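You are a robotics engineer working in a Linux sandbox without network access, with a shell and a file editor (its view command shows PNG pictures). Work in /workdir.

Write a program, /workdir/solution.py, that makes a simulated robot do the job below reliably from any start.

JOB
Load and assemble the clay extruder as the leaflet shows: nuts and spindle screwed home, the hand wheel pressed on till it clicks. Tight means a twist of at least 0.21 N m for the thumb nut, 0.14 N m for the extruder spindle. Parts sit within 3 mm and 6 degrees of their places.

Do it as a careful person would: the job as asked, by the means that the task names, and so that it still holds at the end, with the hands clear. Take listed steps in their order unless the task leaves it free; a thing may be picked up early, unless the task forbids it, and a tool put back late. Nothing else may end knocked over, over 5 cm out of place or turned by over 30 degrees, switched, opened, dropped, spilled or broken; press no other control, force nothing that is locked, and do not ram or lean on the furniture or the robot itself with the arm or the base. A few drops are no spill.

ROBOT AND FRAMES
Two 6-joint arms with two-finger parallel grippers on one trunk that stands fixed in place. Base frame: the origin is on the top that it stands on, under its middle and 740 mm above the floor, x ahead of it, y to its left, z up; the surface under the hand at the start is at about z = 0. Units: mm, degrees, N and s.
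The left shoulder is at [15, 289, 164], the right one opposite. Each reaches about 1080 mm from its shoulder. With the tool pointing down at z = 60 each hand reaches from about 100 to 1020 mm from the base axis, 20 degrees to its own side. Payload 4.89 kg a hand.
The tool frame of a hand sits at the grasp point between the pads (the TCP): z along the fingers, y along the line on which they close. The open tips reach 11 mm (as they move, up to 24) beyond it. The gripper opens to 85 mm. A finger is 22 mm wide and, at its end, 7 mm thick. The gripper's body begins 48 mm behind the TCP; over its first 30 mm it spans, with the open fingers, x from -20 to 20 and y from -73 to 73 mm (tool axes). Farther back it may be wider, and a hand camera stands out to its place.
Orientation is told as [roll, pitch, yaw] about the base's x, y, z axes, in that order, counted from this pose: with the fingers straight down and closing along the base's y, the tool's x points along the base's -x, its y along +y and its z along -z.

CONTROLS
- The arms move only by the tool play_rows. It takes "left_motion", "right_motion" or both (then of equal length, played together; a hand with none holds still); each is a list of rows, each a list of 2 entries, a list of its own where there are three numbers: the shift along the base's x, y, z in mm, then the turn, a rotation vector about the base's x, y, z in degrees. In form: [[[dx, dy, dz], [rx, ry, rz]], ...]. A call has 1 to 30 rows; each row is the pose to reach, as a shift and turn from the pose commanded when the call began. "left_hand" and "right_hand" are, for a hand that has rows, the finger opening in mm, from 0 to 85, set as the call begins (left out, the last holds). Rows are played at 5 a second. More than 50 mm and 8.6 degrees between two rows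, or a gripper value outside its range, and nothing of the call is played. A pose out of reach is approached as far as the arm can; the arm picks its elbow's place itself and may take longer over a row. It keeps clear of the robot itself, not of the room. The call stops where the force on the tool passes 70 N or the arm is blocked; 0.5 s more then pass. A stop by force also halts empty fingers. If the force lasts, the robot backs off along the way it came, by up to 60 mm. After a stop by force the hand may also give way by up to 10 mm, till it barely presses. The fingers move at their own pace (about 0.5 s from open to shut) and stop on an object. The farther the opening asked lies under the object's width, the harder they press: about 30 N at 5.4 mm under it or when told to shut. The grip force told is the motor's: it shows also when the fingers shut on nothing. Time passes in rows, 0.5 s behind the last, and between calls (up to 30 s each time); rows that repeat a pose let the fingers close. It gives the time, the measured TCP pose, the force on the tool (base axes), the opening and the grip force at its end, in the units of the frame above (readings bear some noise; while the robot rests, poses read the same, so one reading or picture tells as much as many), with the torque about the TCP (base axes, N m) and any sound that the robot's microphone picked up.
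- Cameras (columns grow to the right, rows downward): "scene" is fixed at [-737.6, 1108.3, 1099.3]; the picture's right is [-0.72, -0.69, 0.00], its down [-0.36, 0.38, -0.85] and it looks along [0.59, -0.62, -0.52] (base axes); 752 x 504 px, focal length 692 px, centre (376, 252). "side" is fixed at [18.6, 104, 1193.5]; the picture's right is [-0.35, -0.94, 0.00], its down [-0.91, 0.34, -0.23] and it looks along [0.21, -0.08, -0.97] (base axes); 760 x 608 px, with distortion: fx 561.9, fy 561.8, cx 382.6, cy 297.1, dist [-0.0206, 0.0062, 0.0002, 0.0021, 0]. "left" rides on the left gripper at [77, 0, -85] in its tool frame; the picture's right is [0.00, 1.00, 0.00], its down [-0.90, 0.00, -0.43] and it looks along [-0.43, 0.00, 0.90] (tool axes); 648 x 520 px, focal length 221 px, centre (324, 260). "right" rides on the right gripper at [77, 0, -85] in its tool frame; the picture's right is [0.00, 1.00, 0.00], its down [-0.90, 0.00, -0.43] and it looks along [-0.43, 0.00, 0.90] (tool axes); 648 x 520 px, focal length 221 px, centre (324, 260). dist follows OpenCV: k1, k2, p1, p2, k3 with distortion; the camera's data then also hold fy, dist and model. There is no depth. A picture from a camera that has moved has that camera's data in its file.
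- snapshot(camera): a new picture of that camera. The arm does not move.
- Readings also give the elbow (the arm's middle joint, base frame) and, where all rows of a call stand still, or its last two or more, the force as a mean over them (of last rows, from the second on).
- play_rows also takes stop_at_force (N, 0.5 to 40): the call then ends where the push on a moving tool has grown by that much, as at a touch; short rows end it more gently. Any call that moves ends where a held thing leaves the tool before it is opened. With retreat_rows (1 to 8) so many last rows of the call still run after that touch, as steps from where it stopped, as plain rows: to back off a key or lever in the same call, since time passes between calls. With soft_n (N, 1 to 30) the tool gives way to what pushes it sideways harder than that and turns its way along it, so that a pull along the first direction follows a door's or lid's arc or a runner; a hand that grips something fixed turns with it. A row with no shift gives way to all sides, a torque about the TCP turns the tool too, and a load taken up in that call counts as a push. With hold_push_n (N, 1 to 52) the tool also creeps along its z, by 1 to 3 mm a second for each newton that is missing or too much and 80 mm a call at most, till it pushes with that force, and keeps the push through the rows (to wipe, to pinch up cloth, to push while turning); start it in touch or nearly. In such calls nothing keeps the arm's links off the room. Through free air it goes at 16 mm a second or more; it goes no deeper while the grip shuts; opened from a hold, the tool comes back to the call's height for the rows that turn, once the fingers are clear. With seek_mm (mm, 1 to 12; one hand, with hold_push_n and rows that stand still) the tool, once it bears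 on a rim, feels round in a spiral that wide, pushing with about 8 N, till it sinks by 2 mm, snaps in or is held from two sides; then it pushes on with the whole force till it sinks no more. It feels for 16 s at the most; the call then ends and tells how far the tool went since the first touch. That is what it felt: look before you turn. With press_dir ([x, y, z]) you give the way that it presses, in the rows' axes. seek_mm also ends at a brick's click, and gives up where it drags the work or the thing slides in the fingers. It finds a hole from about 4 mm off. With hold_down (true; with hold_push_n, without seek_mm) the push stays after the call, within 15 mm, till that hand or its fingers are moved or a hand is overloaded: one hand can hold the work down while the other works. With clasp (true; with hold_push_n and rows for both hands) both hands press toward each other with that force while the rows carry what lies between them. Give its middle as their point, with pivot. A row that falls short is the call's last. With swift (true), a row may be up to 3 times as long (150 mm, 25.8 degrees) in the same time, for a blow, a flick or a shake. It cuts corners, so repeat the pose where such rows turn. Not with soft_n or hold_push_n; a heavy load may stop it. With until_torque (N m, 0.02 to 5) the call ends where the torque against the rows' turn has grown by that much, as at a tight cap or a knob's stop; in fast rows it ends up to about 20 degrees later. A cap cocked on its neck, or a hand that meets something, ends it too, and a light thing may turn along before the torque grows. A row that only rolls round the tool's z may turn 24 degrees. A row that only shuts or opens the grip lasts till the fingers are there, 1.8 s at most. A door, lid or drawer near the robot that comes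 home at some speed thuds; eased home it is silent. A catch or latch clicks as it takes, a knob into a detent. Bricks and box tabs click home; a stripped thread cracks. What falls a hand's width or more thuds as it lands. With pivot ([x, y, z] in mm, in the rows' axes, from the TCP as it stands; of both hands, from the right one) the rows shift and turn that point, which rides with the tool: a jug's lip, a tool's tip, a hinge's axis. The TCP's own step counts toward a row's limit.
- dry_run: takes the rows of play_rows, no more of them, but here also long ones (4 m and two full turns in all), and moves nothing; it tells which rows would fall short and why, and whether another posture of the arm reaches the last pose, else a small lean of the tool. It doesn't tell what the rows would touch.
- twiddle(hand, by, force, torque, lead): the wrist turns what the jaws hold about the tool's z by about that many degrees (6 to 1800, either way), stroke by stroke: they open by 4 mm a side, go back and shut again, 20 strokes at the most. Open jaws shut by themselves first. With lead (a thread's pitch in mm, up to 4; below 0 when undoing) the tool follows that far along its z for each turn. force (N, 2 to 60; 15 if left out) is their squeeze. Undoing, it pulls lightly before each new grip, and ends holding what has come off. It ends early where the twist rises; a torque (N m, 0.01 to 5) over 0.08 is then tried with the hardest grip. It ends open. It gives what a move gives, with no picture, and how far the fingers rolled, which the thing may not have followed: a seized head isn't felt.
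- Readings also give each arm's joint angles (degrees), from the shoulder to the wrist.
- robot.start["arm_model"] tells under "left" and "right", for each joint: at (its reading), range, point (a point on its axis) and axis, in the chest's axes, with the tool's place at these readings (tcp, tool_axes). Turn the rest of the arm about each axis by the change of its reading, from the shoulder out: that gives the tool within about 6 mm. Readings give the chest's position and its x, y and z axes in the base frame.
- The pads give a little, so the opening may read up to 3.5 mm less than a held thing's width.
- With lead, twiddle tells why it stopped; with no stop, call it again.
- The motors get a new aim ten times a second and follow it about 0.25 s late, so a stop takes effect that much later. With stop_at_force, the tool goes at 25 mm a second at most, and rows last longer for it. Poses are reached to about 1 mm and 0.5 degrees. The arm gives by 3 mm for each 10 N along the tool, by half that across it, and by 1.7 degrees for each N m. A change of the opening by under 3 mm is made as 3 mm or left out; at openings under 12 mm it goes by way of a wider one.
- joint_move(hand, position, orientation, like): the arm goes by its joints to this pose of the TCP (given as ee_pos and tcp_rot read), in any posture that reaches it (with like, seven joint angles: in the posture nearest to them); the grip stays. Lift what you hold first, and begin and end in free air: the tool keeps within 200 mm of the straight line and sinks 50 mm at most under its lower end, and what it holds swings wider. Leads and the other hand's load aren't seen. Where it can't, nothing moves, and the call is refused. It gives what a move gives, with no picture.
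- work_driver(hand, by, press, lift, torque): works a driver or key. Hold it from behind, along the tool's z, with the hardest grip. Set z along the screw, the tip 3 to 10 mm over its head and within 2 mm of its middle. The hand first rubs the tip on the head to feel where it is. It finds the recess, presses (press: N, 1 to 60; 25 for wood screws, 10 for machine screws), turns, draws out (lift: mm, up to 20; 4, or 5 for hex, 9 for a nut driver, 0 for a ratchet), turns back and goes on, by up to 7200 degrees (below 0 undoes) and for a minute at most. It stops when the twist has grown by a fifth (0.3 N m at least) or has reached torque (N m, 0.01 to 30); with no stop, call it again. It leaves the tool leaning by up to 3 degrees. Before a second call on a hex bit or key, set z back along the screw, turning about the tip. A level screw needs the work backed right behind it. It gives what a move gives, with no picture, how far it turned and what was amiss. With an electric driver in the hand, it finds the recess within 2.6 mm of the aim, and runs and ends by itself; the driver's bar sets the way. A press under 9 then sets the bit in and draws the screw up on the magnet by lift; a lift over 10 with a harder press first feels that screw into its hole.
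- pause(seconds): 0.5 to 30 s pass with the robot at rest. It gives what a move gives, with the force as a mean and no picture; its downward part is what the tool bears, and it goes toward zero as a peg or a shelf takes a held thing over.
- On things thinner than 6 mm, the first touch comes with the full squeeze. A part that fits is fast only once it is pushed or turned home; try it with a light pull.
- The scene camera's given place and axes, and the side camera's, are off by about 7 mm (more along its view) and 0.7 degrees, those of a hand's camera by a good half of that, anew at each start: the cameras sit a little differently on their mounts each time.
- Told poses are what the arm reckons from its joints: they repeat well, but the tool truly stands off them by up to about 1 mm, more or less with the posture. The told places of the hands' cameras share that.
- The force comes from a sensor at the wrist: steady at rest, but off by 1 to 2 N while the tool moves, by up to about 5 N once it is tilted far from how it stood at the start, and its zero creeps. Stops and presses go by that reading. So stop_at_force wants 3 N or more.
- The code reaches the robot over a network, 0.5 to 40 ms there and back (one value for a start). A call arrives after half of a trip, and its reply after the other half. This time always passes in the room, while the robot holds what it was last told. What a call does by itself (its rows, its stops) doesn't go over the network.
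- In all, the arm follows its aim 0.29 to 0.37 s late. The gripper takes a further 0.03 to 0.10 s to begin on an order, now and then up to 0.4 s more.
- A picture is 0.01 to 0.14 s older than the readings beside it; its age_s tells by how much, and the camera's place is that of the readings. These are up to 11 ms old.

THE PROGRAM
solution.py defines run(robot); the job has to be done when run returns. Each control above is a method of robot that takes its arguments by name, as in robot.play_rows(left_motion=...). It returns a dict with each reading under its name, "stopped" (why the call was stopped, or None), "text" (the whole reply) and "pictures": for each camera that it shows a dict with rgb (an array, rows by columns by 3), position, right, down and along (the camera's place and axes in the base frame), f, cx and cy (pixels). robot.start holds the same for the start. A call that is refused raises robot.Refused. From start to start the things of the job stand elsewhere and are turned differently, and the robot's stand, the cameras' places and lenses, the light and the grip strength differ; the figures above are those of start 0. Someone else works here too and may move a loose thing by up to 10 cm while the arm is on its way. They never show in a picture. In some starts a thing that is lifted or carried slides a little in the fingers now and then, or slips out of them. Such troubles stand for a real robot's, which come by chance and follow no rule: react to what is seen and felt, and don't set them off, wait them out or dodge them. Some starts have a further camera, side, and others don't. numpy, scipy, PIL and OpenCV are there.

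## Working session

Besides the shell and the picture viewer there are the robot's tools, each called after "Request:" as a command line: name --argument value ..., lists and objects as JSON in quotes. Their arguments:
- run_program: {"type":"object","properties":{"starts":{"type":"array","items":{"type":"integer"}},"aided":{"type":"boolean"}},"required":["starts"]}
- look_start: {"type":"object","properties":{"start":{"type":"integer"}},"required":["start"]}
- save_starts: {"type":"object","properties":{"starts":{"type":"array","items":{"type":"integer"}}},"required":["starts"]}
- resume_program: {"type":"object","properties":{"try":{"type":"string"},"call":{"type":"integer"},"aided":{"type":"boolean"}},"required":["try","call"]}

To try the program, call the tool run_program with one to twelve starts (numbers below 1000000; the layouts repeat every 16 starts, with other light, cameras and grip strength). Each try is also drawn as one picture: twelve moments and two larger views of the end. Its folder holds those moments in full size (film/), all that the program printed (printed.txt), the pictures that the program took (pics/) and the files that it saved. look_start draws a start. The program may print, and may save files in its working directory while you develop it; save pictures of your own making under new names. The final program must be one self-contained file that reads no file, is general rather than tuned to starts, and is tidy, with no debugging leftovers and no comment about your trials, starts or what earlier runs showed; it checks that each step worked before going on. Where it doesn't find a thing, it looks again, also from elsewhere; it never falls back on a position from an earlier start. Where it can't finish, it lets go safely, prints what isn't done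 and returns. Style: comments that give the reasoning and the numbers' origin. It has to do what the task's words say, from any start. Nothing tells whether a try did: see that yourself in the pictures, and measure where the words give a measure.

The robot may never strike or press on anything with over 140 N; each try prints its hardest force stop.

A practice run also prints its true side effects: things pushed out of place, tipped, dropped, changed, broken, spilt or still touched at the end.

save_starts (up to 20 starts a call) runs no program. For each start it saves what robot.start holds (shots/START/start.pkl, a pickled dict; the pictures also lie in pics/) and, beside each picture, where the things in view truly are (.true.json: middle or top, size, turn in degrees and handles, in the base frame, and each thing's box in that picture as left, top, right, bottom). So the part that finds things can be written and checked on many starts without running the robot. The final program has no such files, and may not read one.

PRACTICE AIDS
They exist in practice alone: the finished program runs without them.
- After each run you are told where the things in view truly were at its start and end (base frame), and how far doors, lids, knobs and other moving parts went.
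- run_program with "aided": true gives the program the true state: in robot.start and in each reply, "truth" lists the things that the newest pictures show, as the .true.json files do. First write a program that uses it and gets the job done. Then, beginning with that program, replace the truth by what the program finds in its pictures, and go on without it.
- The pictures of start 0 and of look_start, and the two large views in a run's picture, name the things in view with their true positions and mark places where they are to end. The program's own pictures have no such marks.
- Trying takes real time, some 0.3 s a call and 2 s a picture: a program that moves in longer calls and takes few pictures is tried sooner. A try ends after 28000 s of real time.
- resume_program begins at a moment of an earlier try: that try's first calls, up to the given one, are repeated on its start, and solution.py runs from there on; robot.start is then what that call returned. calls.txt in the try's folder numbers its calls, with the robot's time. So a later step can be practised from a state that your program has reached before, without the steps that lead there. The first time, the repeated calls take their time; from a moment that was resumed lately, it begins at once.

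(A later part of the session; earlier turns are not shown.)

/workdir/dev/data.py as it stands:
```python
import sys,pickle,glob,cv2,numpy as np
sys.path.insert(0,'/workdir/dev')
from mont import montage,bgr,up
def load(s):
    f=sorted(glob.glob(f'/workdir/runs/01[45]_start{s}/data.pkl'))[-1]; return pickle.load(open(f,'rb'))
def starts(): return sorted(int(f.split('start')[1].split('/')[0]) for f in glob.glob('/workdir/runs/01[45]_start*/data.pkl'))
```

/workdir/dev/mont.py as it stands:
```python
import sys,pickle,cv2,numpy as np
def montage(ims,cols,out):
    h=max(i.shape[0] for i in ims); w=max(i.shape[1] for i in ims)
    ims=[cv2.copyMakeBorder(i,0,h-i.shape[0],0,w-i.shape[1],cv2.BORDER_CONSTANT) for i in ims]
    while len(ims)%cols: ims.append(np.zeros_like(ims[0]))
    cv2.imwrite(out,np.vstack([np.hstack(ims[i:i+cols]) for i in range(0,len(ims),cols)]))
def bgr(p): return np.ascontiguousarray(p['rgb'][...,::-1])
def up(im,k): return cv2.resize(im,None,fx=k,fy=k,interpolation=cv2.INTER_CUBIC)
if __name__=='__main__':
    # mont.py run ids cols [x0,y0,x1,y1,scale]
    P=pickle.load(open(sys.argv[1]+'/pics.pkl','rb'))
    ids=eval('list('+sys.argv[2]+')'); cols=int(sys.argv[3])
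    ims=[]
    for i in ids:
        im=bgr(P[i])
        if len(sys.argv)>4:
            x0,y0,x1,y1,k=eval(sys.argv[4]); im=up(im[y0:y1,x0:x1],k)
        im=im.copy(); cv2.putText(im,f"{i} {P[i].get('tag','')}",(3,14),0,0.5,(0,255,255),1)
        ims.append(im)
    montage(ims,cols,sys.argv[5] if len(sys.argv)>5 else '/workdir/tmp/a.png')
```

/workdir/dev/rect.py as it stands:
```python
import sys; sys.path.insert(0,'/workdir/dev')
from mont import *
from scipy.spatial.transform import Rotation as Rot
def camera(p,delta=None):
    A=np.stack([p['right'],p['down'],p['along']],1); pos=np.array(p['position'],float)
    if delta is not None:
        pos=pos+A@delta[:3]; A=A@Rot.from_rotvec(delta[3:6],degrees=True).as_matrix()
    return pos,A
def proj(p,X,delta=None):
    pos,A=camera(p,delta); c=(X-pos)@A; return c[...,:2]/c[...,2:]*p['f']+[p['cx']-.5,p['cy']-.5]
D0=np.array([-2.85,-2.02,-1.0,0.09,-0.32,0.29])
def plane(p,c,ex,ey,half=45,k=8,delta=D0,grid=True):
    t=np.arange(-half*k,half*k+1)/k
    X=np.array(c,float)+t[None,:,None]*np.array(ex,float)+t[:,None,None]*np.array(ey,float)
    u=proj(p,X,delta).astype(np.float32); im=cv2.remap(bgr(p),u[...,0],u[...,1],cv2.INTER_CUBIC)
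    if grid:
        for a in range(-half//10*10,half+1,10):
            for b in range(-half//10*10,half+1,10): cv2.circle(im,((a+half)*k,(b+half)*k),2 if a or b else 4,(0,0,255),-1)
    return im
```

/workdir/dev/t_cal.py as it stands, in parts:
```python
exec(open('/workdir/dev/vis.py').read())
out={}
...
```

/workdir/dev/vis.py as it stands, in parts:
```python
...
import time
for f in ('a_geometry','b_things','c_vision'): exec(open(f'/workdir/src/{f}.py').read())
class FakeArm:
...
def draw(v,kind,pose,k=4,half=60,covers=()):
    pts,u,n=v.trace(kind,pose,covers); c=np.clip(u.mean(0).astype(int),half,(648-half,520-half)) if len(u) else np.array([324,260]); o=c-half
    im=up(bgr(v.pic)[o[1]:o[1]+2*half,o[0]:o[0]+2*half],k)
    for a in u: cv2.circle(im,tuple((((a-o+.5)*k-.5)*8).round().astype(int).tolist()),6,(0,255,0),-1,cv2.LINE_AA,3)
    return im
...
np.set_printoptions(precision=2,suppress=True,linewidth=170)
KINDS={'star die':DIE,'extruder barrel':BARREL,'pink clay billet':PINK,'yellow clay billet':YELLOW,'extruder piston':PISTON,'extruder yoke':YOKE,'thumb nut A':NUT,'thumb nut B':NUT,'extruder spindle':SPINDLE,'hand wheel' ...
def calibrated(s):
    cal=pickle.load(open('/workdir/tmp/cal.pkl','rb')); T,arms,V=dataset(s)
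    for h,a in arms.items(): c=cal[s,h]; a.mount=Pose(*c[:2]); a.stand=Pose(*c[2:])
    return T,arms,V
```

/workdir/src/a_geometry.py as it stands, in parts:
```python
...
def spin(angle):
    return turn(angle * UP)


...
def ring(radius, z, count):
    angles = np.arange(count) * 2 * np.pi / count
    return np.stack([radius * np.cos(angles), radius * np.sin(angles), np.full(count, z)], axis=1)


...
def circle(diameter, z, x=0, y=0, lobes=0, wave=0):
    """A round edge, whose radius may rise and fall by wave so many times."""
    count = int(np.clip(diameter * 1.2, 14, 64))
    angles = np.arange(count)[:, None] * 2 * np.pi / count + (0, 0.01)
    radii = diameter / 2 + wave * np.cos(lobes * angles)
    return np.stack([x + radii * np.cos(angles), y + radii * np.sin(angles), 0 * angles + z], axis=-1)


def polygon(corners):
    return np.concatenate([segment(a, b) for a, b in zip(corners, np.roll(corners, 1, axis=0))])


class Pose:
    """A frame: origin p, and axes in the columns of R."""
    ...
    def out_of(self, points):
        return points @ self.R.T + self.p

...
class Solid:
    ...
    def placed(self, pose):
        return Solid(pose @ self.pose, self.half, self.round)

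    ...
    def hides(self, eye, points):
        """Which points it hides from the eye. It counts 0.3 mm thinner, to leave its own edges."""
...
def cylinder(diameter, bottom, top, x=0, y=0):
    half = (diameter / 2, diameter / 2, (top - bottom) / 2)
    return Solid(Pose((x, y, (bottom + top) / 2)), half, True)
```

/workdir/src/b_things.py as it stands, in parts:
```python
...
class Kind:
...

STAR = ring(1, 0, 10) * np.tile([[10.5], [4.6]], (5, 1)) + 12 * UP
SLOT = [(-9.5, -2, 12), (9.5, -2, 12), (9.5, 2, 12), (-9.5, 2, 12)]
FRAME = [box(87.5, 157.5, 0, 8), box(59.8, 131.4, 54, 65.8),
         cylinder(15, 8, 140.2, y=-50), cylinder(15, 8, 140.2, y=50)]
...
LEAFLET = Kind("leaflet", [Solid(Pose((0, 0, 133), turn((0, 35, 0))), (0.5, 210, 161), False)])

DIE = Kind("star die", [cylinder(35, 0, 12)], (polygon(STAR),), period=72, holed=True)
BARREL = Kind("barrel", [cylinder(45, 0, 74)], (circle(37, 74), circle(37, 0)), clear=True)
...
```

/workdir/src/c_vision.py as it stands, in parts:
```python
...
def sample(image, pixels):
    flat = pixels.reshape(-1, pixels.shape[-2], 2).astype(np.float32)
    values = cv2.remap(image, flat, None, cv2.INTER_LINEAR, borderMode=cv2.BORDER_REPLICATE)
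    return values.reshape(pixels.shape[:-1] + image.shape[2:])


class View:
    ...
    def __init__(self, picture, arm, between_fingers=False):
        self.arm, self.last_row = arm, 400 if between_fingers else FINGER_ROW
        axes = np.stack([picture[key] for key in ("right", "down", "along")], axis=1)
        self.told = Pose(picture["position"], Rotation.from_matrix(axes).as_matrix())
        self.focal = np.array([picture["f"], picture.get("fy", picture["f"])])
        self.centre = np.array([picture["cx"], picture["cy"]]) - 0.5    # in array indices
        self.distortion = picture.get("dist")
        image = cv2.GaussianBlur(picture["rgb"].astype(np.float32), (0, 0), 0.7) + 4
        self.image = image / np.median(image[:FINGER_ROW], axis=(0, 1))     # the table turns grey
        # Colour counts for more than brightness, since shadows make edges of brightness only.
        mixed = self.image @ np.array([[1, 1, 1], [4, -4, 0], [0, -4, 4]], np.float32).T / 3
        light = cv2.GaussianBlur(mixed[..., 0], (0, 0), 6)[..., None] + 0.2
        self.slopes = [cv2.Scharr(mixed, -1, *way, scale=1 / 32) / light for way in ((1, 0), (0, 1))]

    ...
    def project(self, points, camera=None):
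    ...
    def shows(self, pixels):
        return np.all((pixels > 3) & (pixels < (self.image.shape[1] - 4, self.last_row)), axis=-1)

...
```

View /workdir/tmp/a.png

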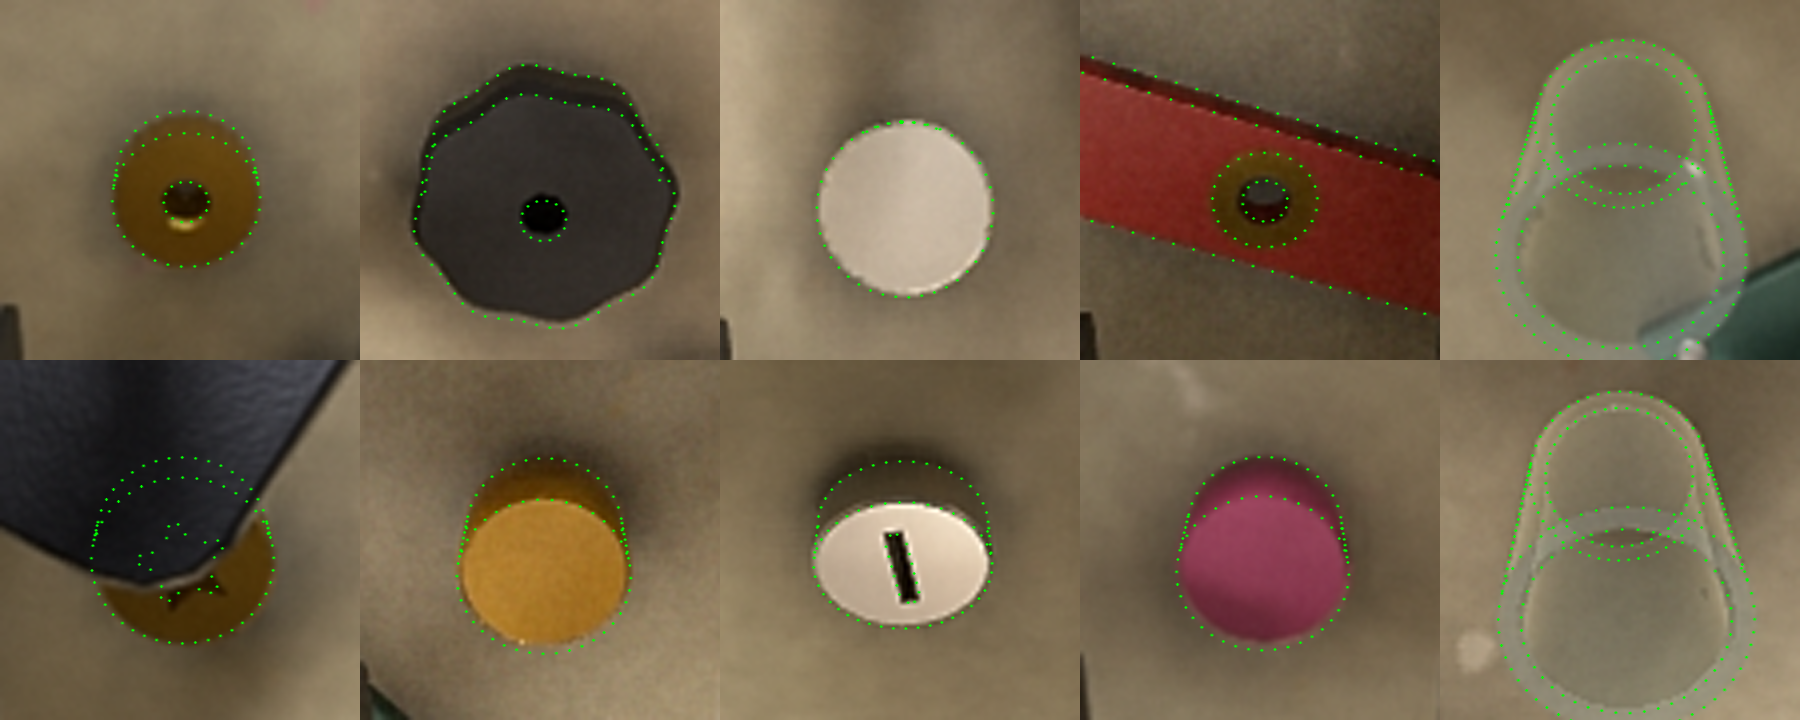

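```bash
cd /workdir; cat > dev/t_dims2.py <<'E'
exec(open('/workdir/dev/vis.py').read())
sets={}
for s in starts():
    T,arms,V=calibrated(s)
    for k,t in T.items():
        if k not in KINDS or k=='extruder spindle': continue
        hv=[v for v in V if v.tag=='hover '+k]
        if not hv: continue
        K=KINDS[k]; c=np.array([*t['centre'][:2],0.])
        vs=hv+sorted([v for v in V if v.tag=='stand' and v.arm is hv[0].arm and v.shows(v.project(c))],key=lambda v:np.linalg.norm(v.camera.p-c))[:2]
        sets.setdefault(K.name.replace('pink ','').replace('yellow ',''),[]).append([Pose(c,spin(t['yaw']+(18 if K is DIE else 0))),vs])
def puck(q,marks=(),**kw):
    return Kind('x',[cylinder(q['d'],q['lo'],q['hi']),cylinder(q['dt']-.5,0,q['h'])],[circle(q['dt'],q['h'])]+list(marks),**kw)
def plain(q,marks=(),**kw): return Kind('x',[cylinder(q['d'],q['lo'],q['h'])],list(marks),**kw)
M={'billet':(dict(d=32,lo=1,h=21.5),plain),
'piston':(dict(d=34.5,lo=0.5,h=19),plain),
'star die':(dict(d=34.5,lo=0.5,h=12,ro=10.5,ri=4.6),lambda q:plain(q,[polygon(ring(1,0,10)*np.tile([[q['ro']],[q['ri']]],(5,1))+q['h']*UP)],period=72)),
'thumb nut':(dict(d=27.5,lo=4,h=16,hd=8.5),lambda q:plain(q,[circle(q['hd'],q['h'])])),
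'barrel':(dict(d=44.6,lo=0,h=74,it=37,ib=37),lambda q:plain(q,[circle(q['it'],q['h']),circle(q['ib'],q['lo'])],clear=True)),
'hand wheel':(dict(d=47.5,h=19.5,db=48,lo=2,w=.7,hd=8.5),lambda q:Kind('x',[cylinder(46,0,19.5)],[circle(q['d'],q['h'],lobes=8,wave=q['w']),circle(q['db'],q['lo'],lobes=8,wave=q['w']),circle(q['hd'],20)],drawn=(),period=45)),
'yoke':(dict(L=132,W=30,h=10,bd=21,cd=9,hd=10),lambda q:Kind('x',[box(q['L'],q['W'],0,q['h'])],[circle(q['bd'],q['h']),circle(q['cd'],q['h']),circle(q['hd'],q['h'],50),circle(q['hd'],q['h'],-50)],period=180))}
for name,(q,mk) in M.items():
    def ev(q,keep=False):
        K=mk(q); r=[]
        for e in sets[name]:
            p,qq=fit(K,e[0],e[1],(5,5,0,0,0,10 if K.period else 0),reaches=(2,1.2) if keep else (1.2,)); r.append(qq)
            if keep: e[0]=p
        return np.mean(r)
    for it in range(3):
        ev(q,True)
        for k in q:
            d=(1,.6,.5)[it]*(.4 if k=='w' else 1); fm,f0,fp=[ev({**q,k:q[k]+e}) for e in(-d,0,d)]
            c=fm+fp-2*f0; q[k]+=np.clip(.5*(fm-fp)/c,-1,1)*d if c<0 else d*.5*np.sign(fp-fm)
    print(name,round(f0,3),{k:round(float(v),1) for k,v in q.items()},flush=True)
E
python3 dev/t_dims2.py; python3 - <<'E'
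import sys; sys.path.insert(0,'dev')
from rect import *
P=pickle.load(open('runs/003_start0/pics.pkl','rb'))
a=up(bgr(P[0])[110:295,205:450],3.4)[::-1,::-1]
P4=pickle.load(open('runs/004_start0/pics.pkl','rb')); m=[p for p in P4 if p['tag']=='mast']
b=[bgr(p)[:300] for p in m[:4]]
montage(b,2,'tmp/b.png'); montage([np.ascontiguousarray(a)],1,'tmp/a.png')
E
```

```text
bash:  2492 Killed                     python3 dev/t_dims2.py
```

View /workdir/tmp/a.png

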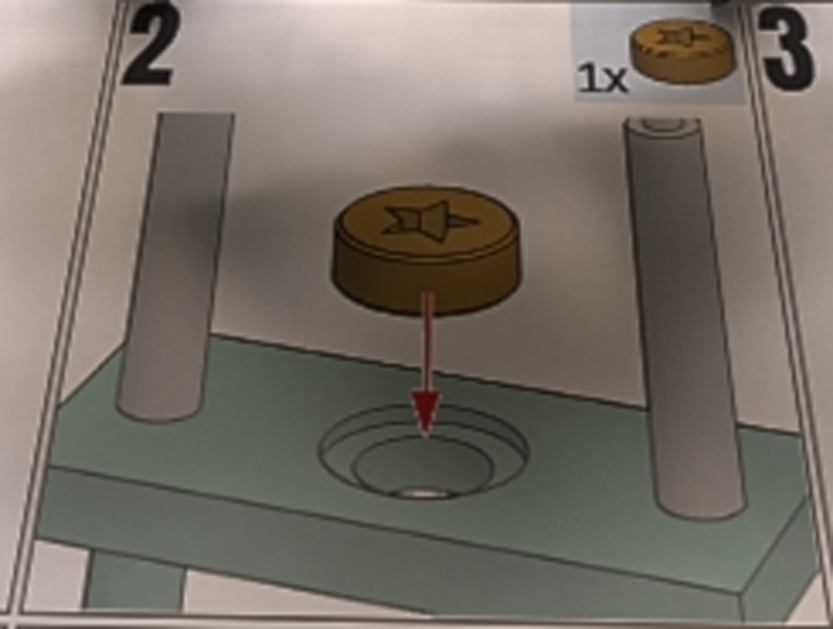

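View /workdir/tmp/b.png

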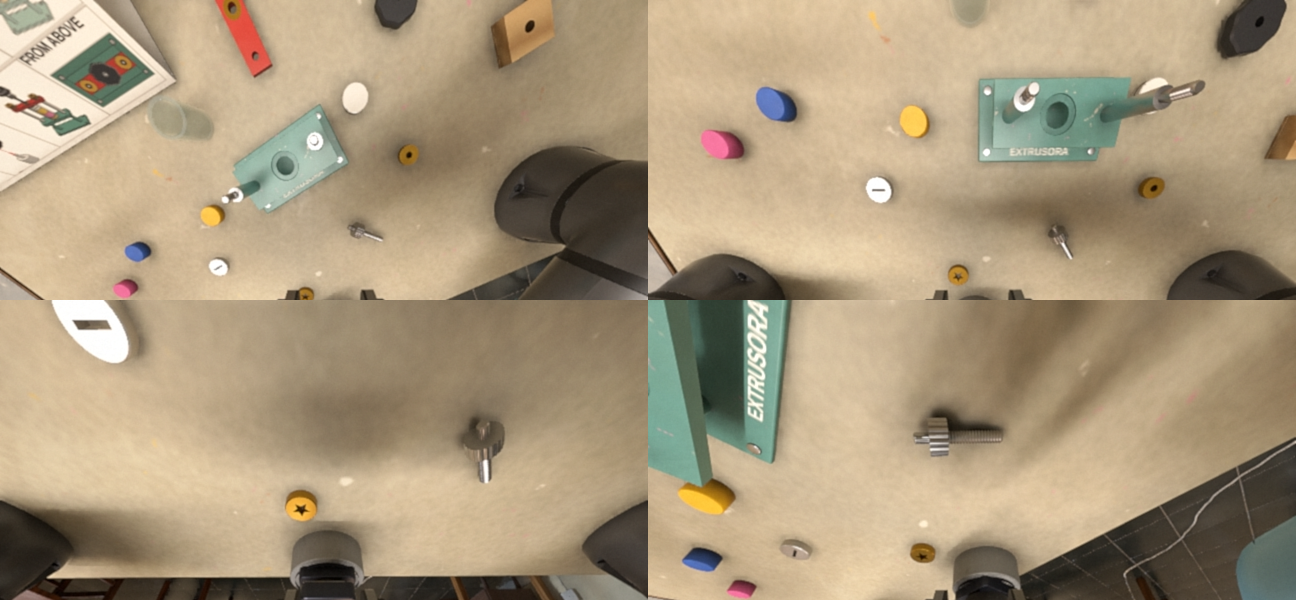

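```bash
cd /workdir; python3 - <<'E'
s=open('src/c_vision.py').read()
s=s.replace('picture["rgb"].astype(np.float32), (0, 0), 0.7)','picture["rgb"][:self.last_row + 8].astype(np.float32), (0, 0), 0.7)')
open('src/c_vision.py','w').write(s)
E
sed -i 's/^for s in starts():/for s in starts()[::2]:/' dev/t_dims2.py; python3 dev/t_dims2.py
cat > dev/t_mast.py <<'E'
exec(open('/workdir/dev/vis.py').read())
K=Kind('m',[cylinder(94,0,45),box(130,60,60,130,x=-10)],clear=True)
T,arms,V=calibrated(31)
vs=[v for v in V if 20<v.project(np.array([30,0,100.]))[0]<620 and 20<v.project(np.array([30,0,100.]))[1]<310]
print([(v.tag,v.camera.p.round()) for v in vs])
def d(v):
    im=draw(v,K,Pose(),2,130); return (255*(im/255.)**.55).astype(np.uint8)
montage([d(v) for v in vs[:8]],4,'tmp/a.png')
E
python3 dev/t_mast.py
```

```text
billet 0.804 {'d': 32.0, 'lo': 1.2, 'h': 21.6}
piston 0.656 {'d': 34.4, 'lo': 2.0, 'h': 18.4}
star die 0.788 {'d': 33.8, 'lo': 0.6, 'h': 12.2, 'ro': 9.1, 'ri': 5.0}
thumb nut 0.774 {'d': 28.0, 'lo': 5.8, 'h': 15.4, 'hd': 8.6}
barrel 0.475 {'d': 44.9, 'lo': 0.6, 'h': 73.7, 'it': 37.2, 'ib': 35.7}
hand wheel 0.62 {'d': 45.8, 'h': 19.9, 'db': 47.2, 'lo': 3.9, 'w': 0.7, 'hd': 8.0}
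yoke 0.776 {'L': 131.7, 'W': 29.5, 'h': 9.8, 'bd': 21.9, 'cd': 10.1, 'hd': 8.7}
[('survey', array([283., 206., 407.])), ('survey', array([357., 220., 407.])), ('survey', array([ 282., -208.,  406.])), ('survey', array([ 359., -217.,  407.])), ('stand', array([291.,  -4., 352.])), ('stand', array([269., -74., 352.])), ('stand', array([274.,   7., 302.])), ('stand', array([247., -75., 352.])), ('hover star die', array([-12.,  52., 172.]))]
```

View /workdir/tmp/a.png

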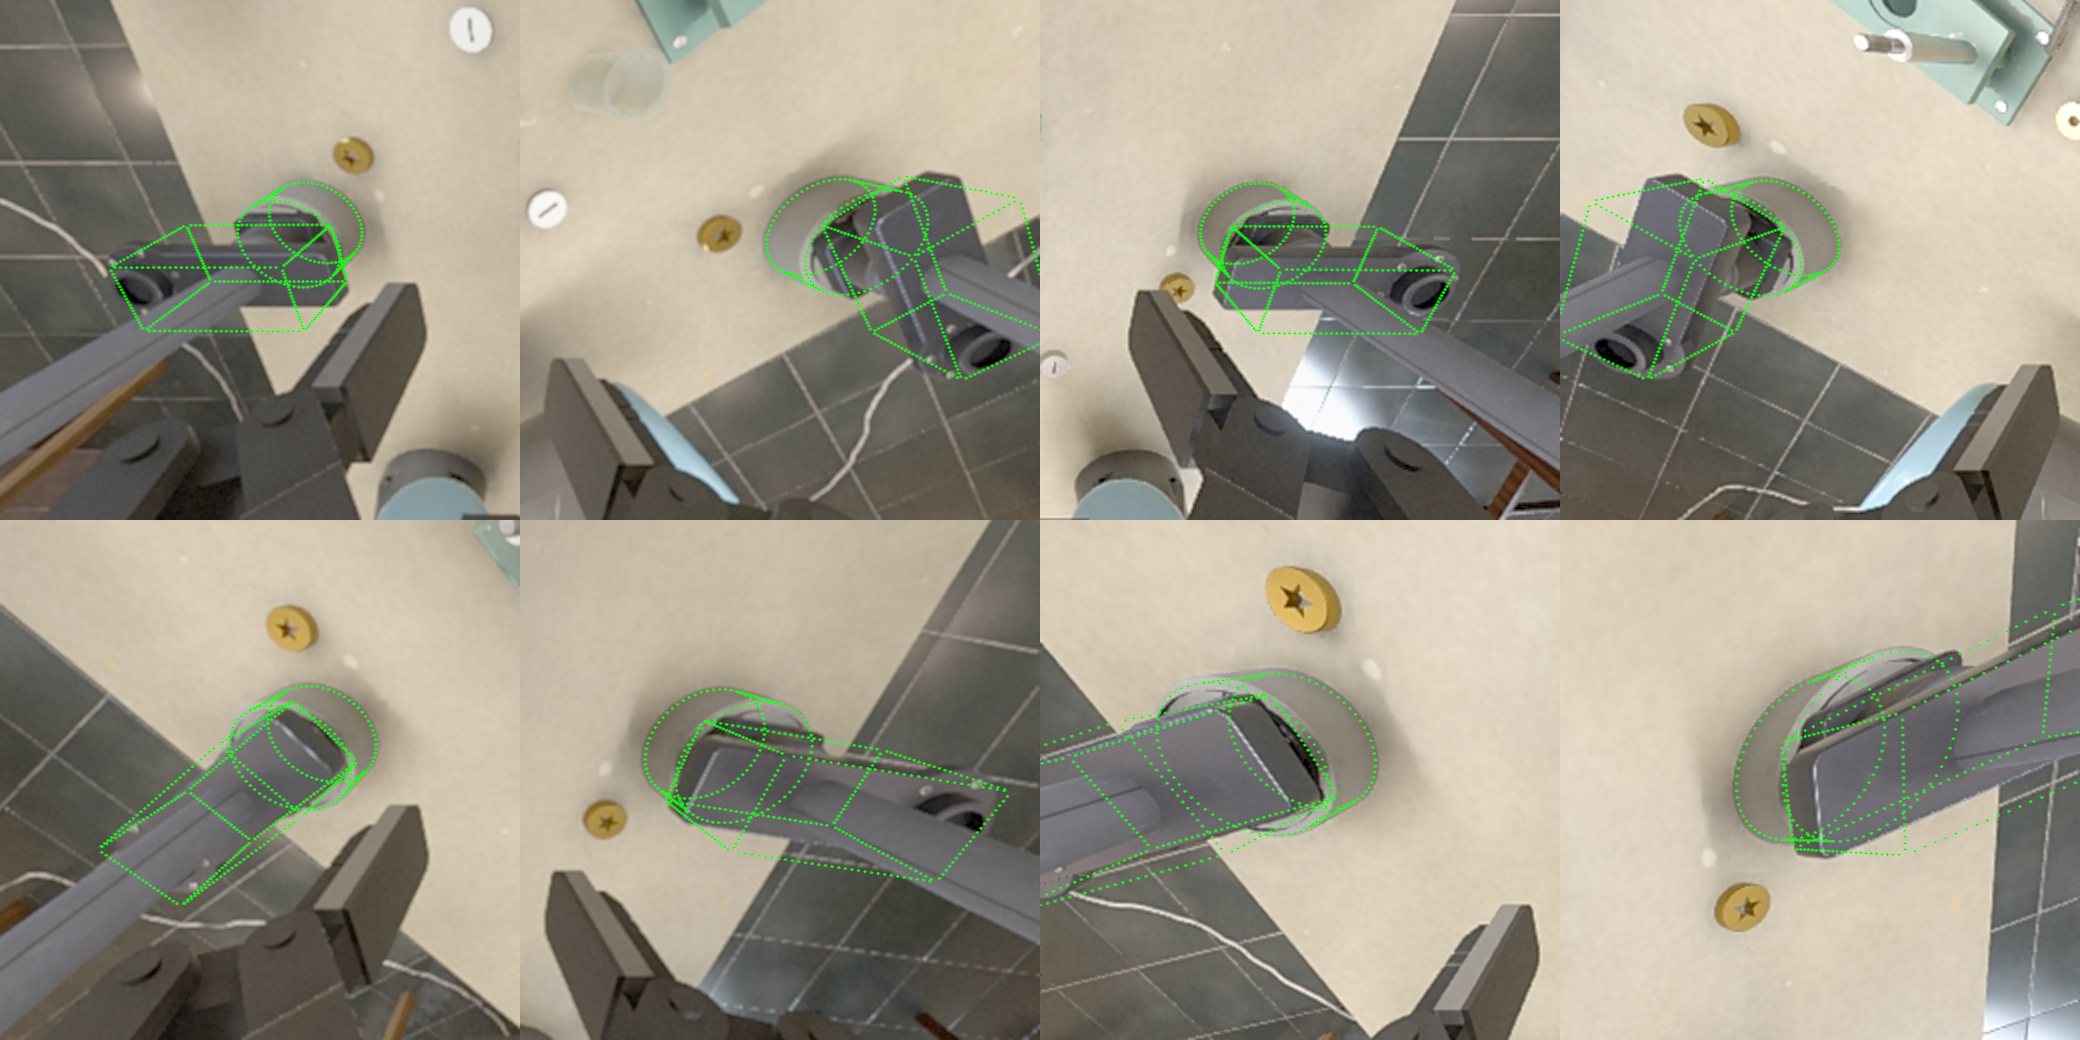

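```bash
cd /workdir; python3 - <<'E'
s=open('src/b_things.py').read()
s=s[:s.index('DIE = Kind')].replace('[[10.5], [4.6]]','[[9.6], [4.8]]')+'''MAST = [cylinder(96, 0, 60), box(180, 58, 85, 122, x=-12), cylinder(44, 0, 900)]
ARM_FEET = [cylinder(150, 0, 230, 60, y) for y in (-420, 420)]

# Rounded edges make the outlines up to 1 mm smaller than the things.
DIE = Kind("star die", [cylinder(34, 0.6, 12)], [polygon(STAR)], period=72, holed=True)
BARREL = Kind("barrel", [cylinder(45, 0.5, 73.7)], [circle(37.2, 73.7), circle(36, 0.5)], clear=True)
PINK = Kind("pink billet", [cylinder(32, 1.2, 21.6)])
YELLOW = Kind("yellow billet", [cylinder(32, 1.2, 21.6)])
PISTON = Kind("piston", [cylinder(34.4, 1.5, 18.5)])
YOKE = Kind("yoke", [box(131.7, 29.5, 0, 9.8)],
            [circle(22, 10), circle(10, 10), circle(8.7, 10, x=-50), circle(8.7, 10, x=50)], period=180)
NUT = Kind("thumb nut", [cylinder(28, 5.5, 15.5), cylinder(16, 0, 5.5)], [circle(8.6, 15.5)], holed=True)
SPINDLE = Kind("spindle", [cylinder(26, 43, 60), cylinder(8, 0, 43), cylinder(8, 60, 72)])
WHEEL = Kind("hand wheel", [cylinder(46, 3, 17.5)], drawn=(), period=45, holed=True,
             marks=[circle(47.6, z, lobes=8, wave=0.7) for z in (3.5, 17.5)] + [circle(8, 20)])
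BLUE = Kind("blue billet", [cylinder(32, 1.2, 21.6)])
RIBBON = Kind("ribbon die", [cylinder(34, 0.6, 12)], [polygon(SLOT)], period=180, holed=True)
REST = Kind("spindle rest", [box(50, 50, 0, 24)], [circle(11, 24)], period=90, holed=True)

'''
open('src/b_things.py','w').write(s)
E
cat > src/c_vision2.py <<'E'

# ---------------------------------------------------------------------------------------------
# Finding things
# ---------------------------------------------------------------------------------------------

CELL = 3
MAP = np.stack(np.meshgrid(np.arange(-130, 720, CELL), np.arange(-670, 670, CELL), 12, indexing="ij"),
               axis=-1)[:, :, 0].astype(float)      # the reachable table, at the parts' mid-height


def hue_of(colour):
    return np.log(colour[..., [0, 2]] / colour[..., 1:2])


def top_view(views, covers):
    """The table from above: hue against the surroundings, and how busy with edges each spot is.

    The median over the views removes glints, the arms and their shadows.
    """
    layers = []
    for view in views:
        eye, pixels = view.camera.p, view.project(MAP)
        seen = view.shows(pixels) & (np.linalg.norm(MAP - eye, axis=-1) < 1.75 * eye[2])
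        for solid in covers:
            seen[seen] = ~solid.hides(eye, MAP[seen])
        busy = cv2.GaussianBlur(np.hypot(*view.slopes)[..., 0], (0, 0), 1.5)
        layer = np.dstack([hue_of(sample(view.image, pixels)), sample(busy, pixels)])
        layers.append(np.where(seen[..., None], layer, np.inf))
    layers = np.sort(layers, axis=0)
    count = np.isfinite(layers).sum(axis=0, keepdims=True)
    median = np.nan_to_num(np.take_along_axis(layers, count // 2, axis=0)[0], posinf=0)
    coarse = np.clip(median * 400 + 128, 0, 255).astype(np.uint8)
    return (median - (cv2.medianBlur(coarse, 61) - 128.0) / 400) * (count[0] > 0)

E
sed -i "s/'c_vision')/'c_vision','c_vision2')/" dev/vis.py
cat >> dev/vis.py <<'E'
def true_leaflet(T): L=T['leaflet']; return Pose((*L['centre'][:2],0),spin(L['yaw']+90))
E
cat > dev/t_hue.py <<'E'
exec(open('/workdir/dev/vis.py').read())
H={}; H2={}; ims=[]
for s in starts():
    T,arms,V=calibrated(s); t0=time.time()
    cov=MAST+ARM_FEET+[x.placed(true_leaflet(T)) for x in LEAFLET.solids]+[x.placed(arms['left'].stand) for x in FRAME[1:]]
    M=top_view([v for v in V if v.tag=='survey'],cov); t0=time.time()-t0
    for k,t in list(T.items())+[('stand',dict(centre=arms['left'].stand.p+[0,60,0])),('leaf',dict(centre=true_leaflet(T).out_of(np.array([-80,0,0]))))]:
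        d=np.linalg.norm(MAP[...,:2]-t['centre'][:2],axis=-1); m=(d<(13 if k!='extruder yoke' else 25))
        H.setdefault(k.replace(' A','').replace(' B',''),[]).append(np.median(M[m],0))
    if s in(27,31): ims+=[np.clip(M[...,2]*3000,0,255).astype(np.uint8),np.clip(np.linalg.norm(M[...,:2],axis=-1)*1500,0,255).astype(np.uint8)]
print(t0)
for k,h in H.items():
    if len(h)>8: h=np.array(h); print(f'{k:20}',np.round(h.mean(0),3).tolist(),'min',np.round(h.min(0),3).tolist(),'max',np.round(h.max(0),3).tolist())
montage([up(i,1.6) for i in ims],2,'tmp/a.png')
E
python3 dev/t_hue.py
```

```text
0.6832802295684814
star die             [0.193, -0.769, 0.063] min [0.118, -0.863, 0.047] max [0.25, -0.393, 0.095]
extruder barrel      [-0.042, 0.008, 0.004] min [-0.058, -0.019, 0.001] max [-0.005, 0.022, 0.01]
pink clay billet     [0.612, 0.497, 0.009] min [0.554, 0.449, 0.002] max [0.675, 0.563, 0.029]
yellow clay billet   [0.181, -0.907, 0.012] min [0.136, -1.064, 0.001] max [0.2, -0.765, 0.043]
extruder piston      [-0.04, 0.111, 0.002] min [-0.103, 0.087, -0.006] max [-0.024, 0.185, 0.012]
extruder yoke        [0.505, 0.002, 0.034] min [0.405, -0.014, 0.02] max [0.632, 0.014, 0.051]
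thumb nut            [0.18, -0.764, 0.061] min [-0.075, -1.116, 0.039] max [0.26, 0.011, 0.091]
extruder spindle     [-0.002, 0.027, 0.059] min [-0.01, -0.001, 0.0] max [0.012, 0.046, 0.076]
hand wheel           [-0.046, 0.152, 0.015] min [-0.066, 0.132, 0.007] max [-0.032, 0.166, 0.024]
leaflet              [0.0, 0.0, 0.0] min [0.0, 0.0, 0.0] max [0.0, 0.0, 0.0]
spindle rest         [0.155, -0.192, 0.042] min [0.136, -0.229, 0.034] max [0.173, -0.168, 0.061]
blue clay billet     [-0.308, 0.623, 0.015] min [-0.374, 0.589, 0.005] max [-0.259, 0.659, 0.04]
ribbon die           [-0.087, 0.182, 0.054] min [-0.119, 0.13, 0.044] max [-0.058, 0.225, 0.072]
stand                [-0.381, 0.031, 0.022] min [-0.417, 0.012, 0.014] max [-0.327, 0.054, 0.027]
leaf                 [0.0, 0.0, 0.0] min [0.0, 0.0, 0.0] max [0.0, 0.0, 0.0]
numpy/_core/fromnumeric.py:3860: RuntimeWarning: Mean of empty slice.
  return _methods._mean(a, axis=axis, dtype=dtype,
numpy/_core/_methods.py:136: RuntimeWarning: invalid value encountered in divide
  ret = um.true_divide(
```

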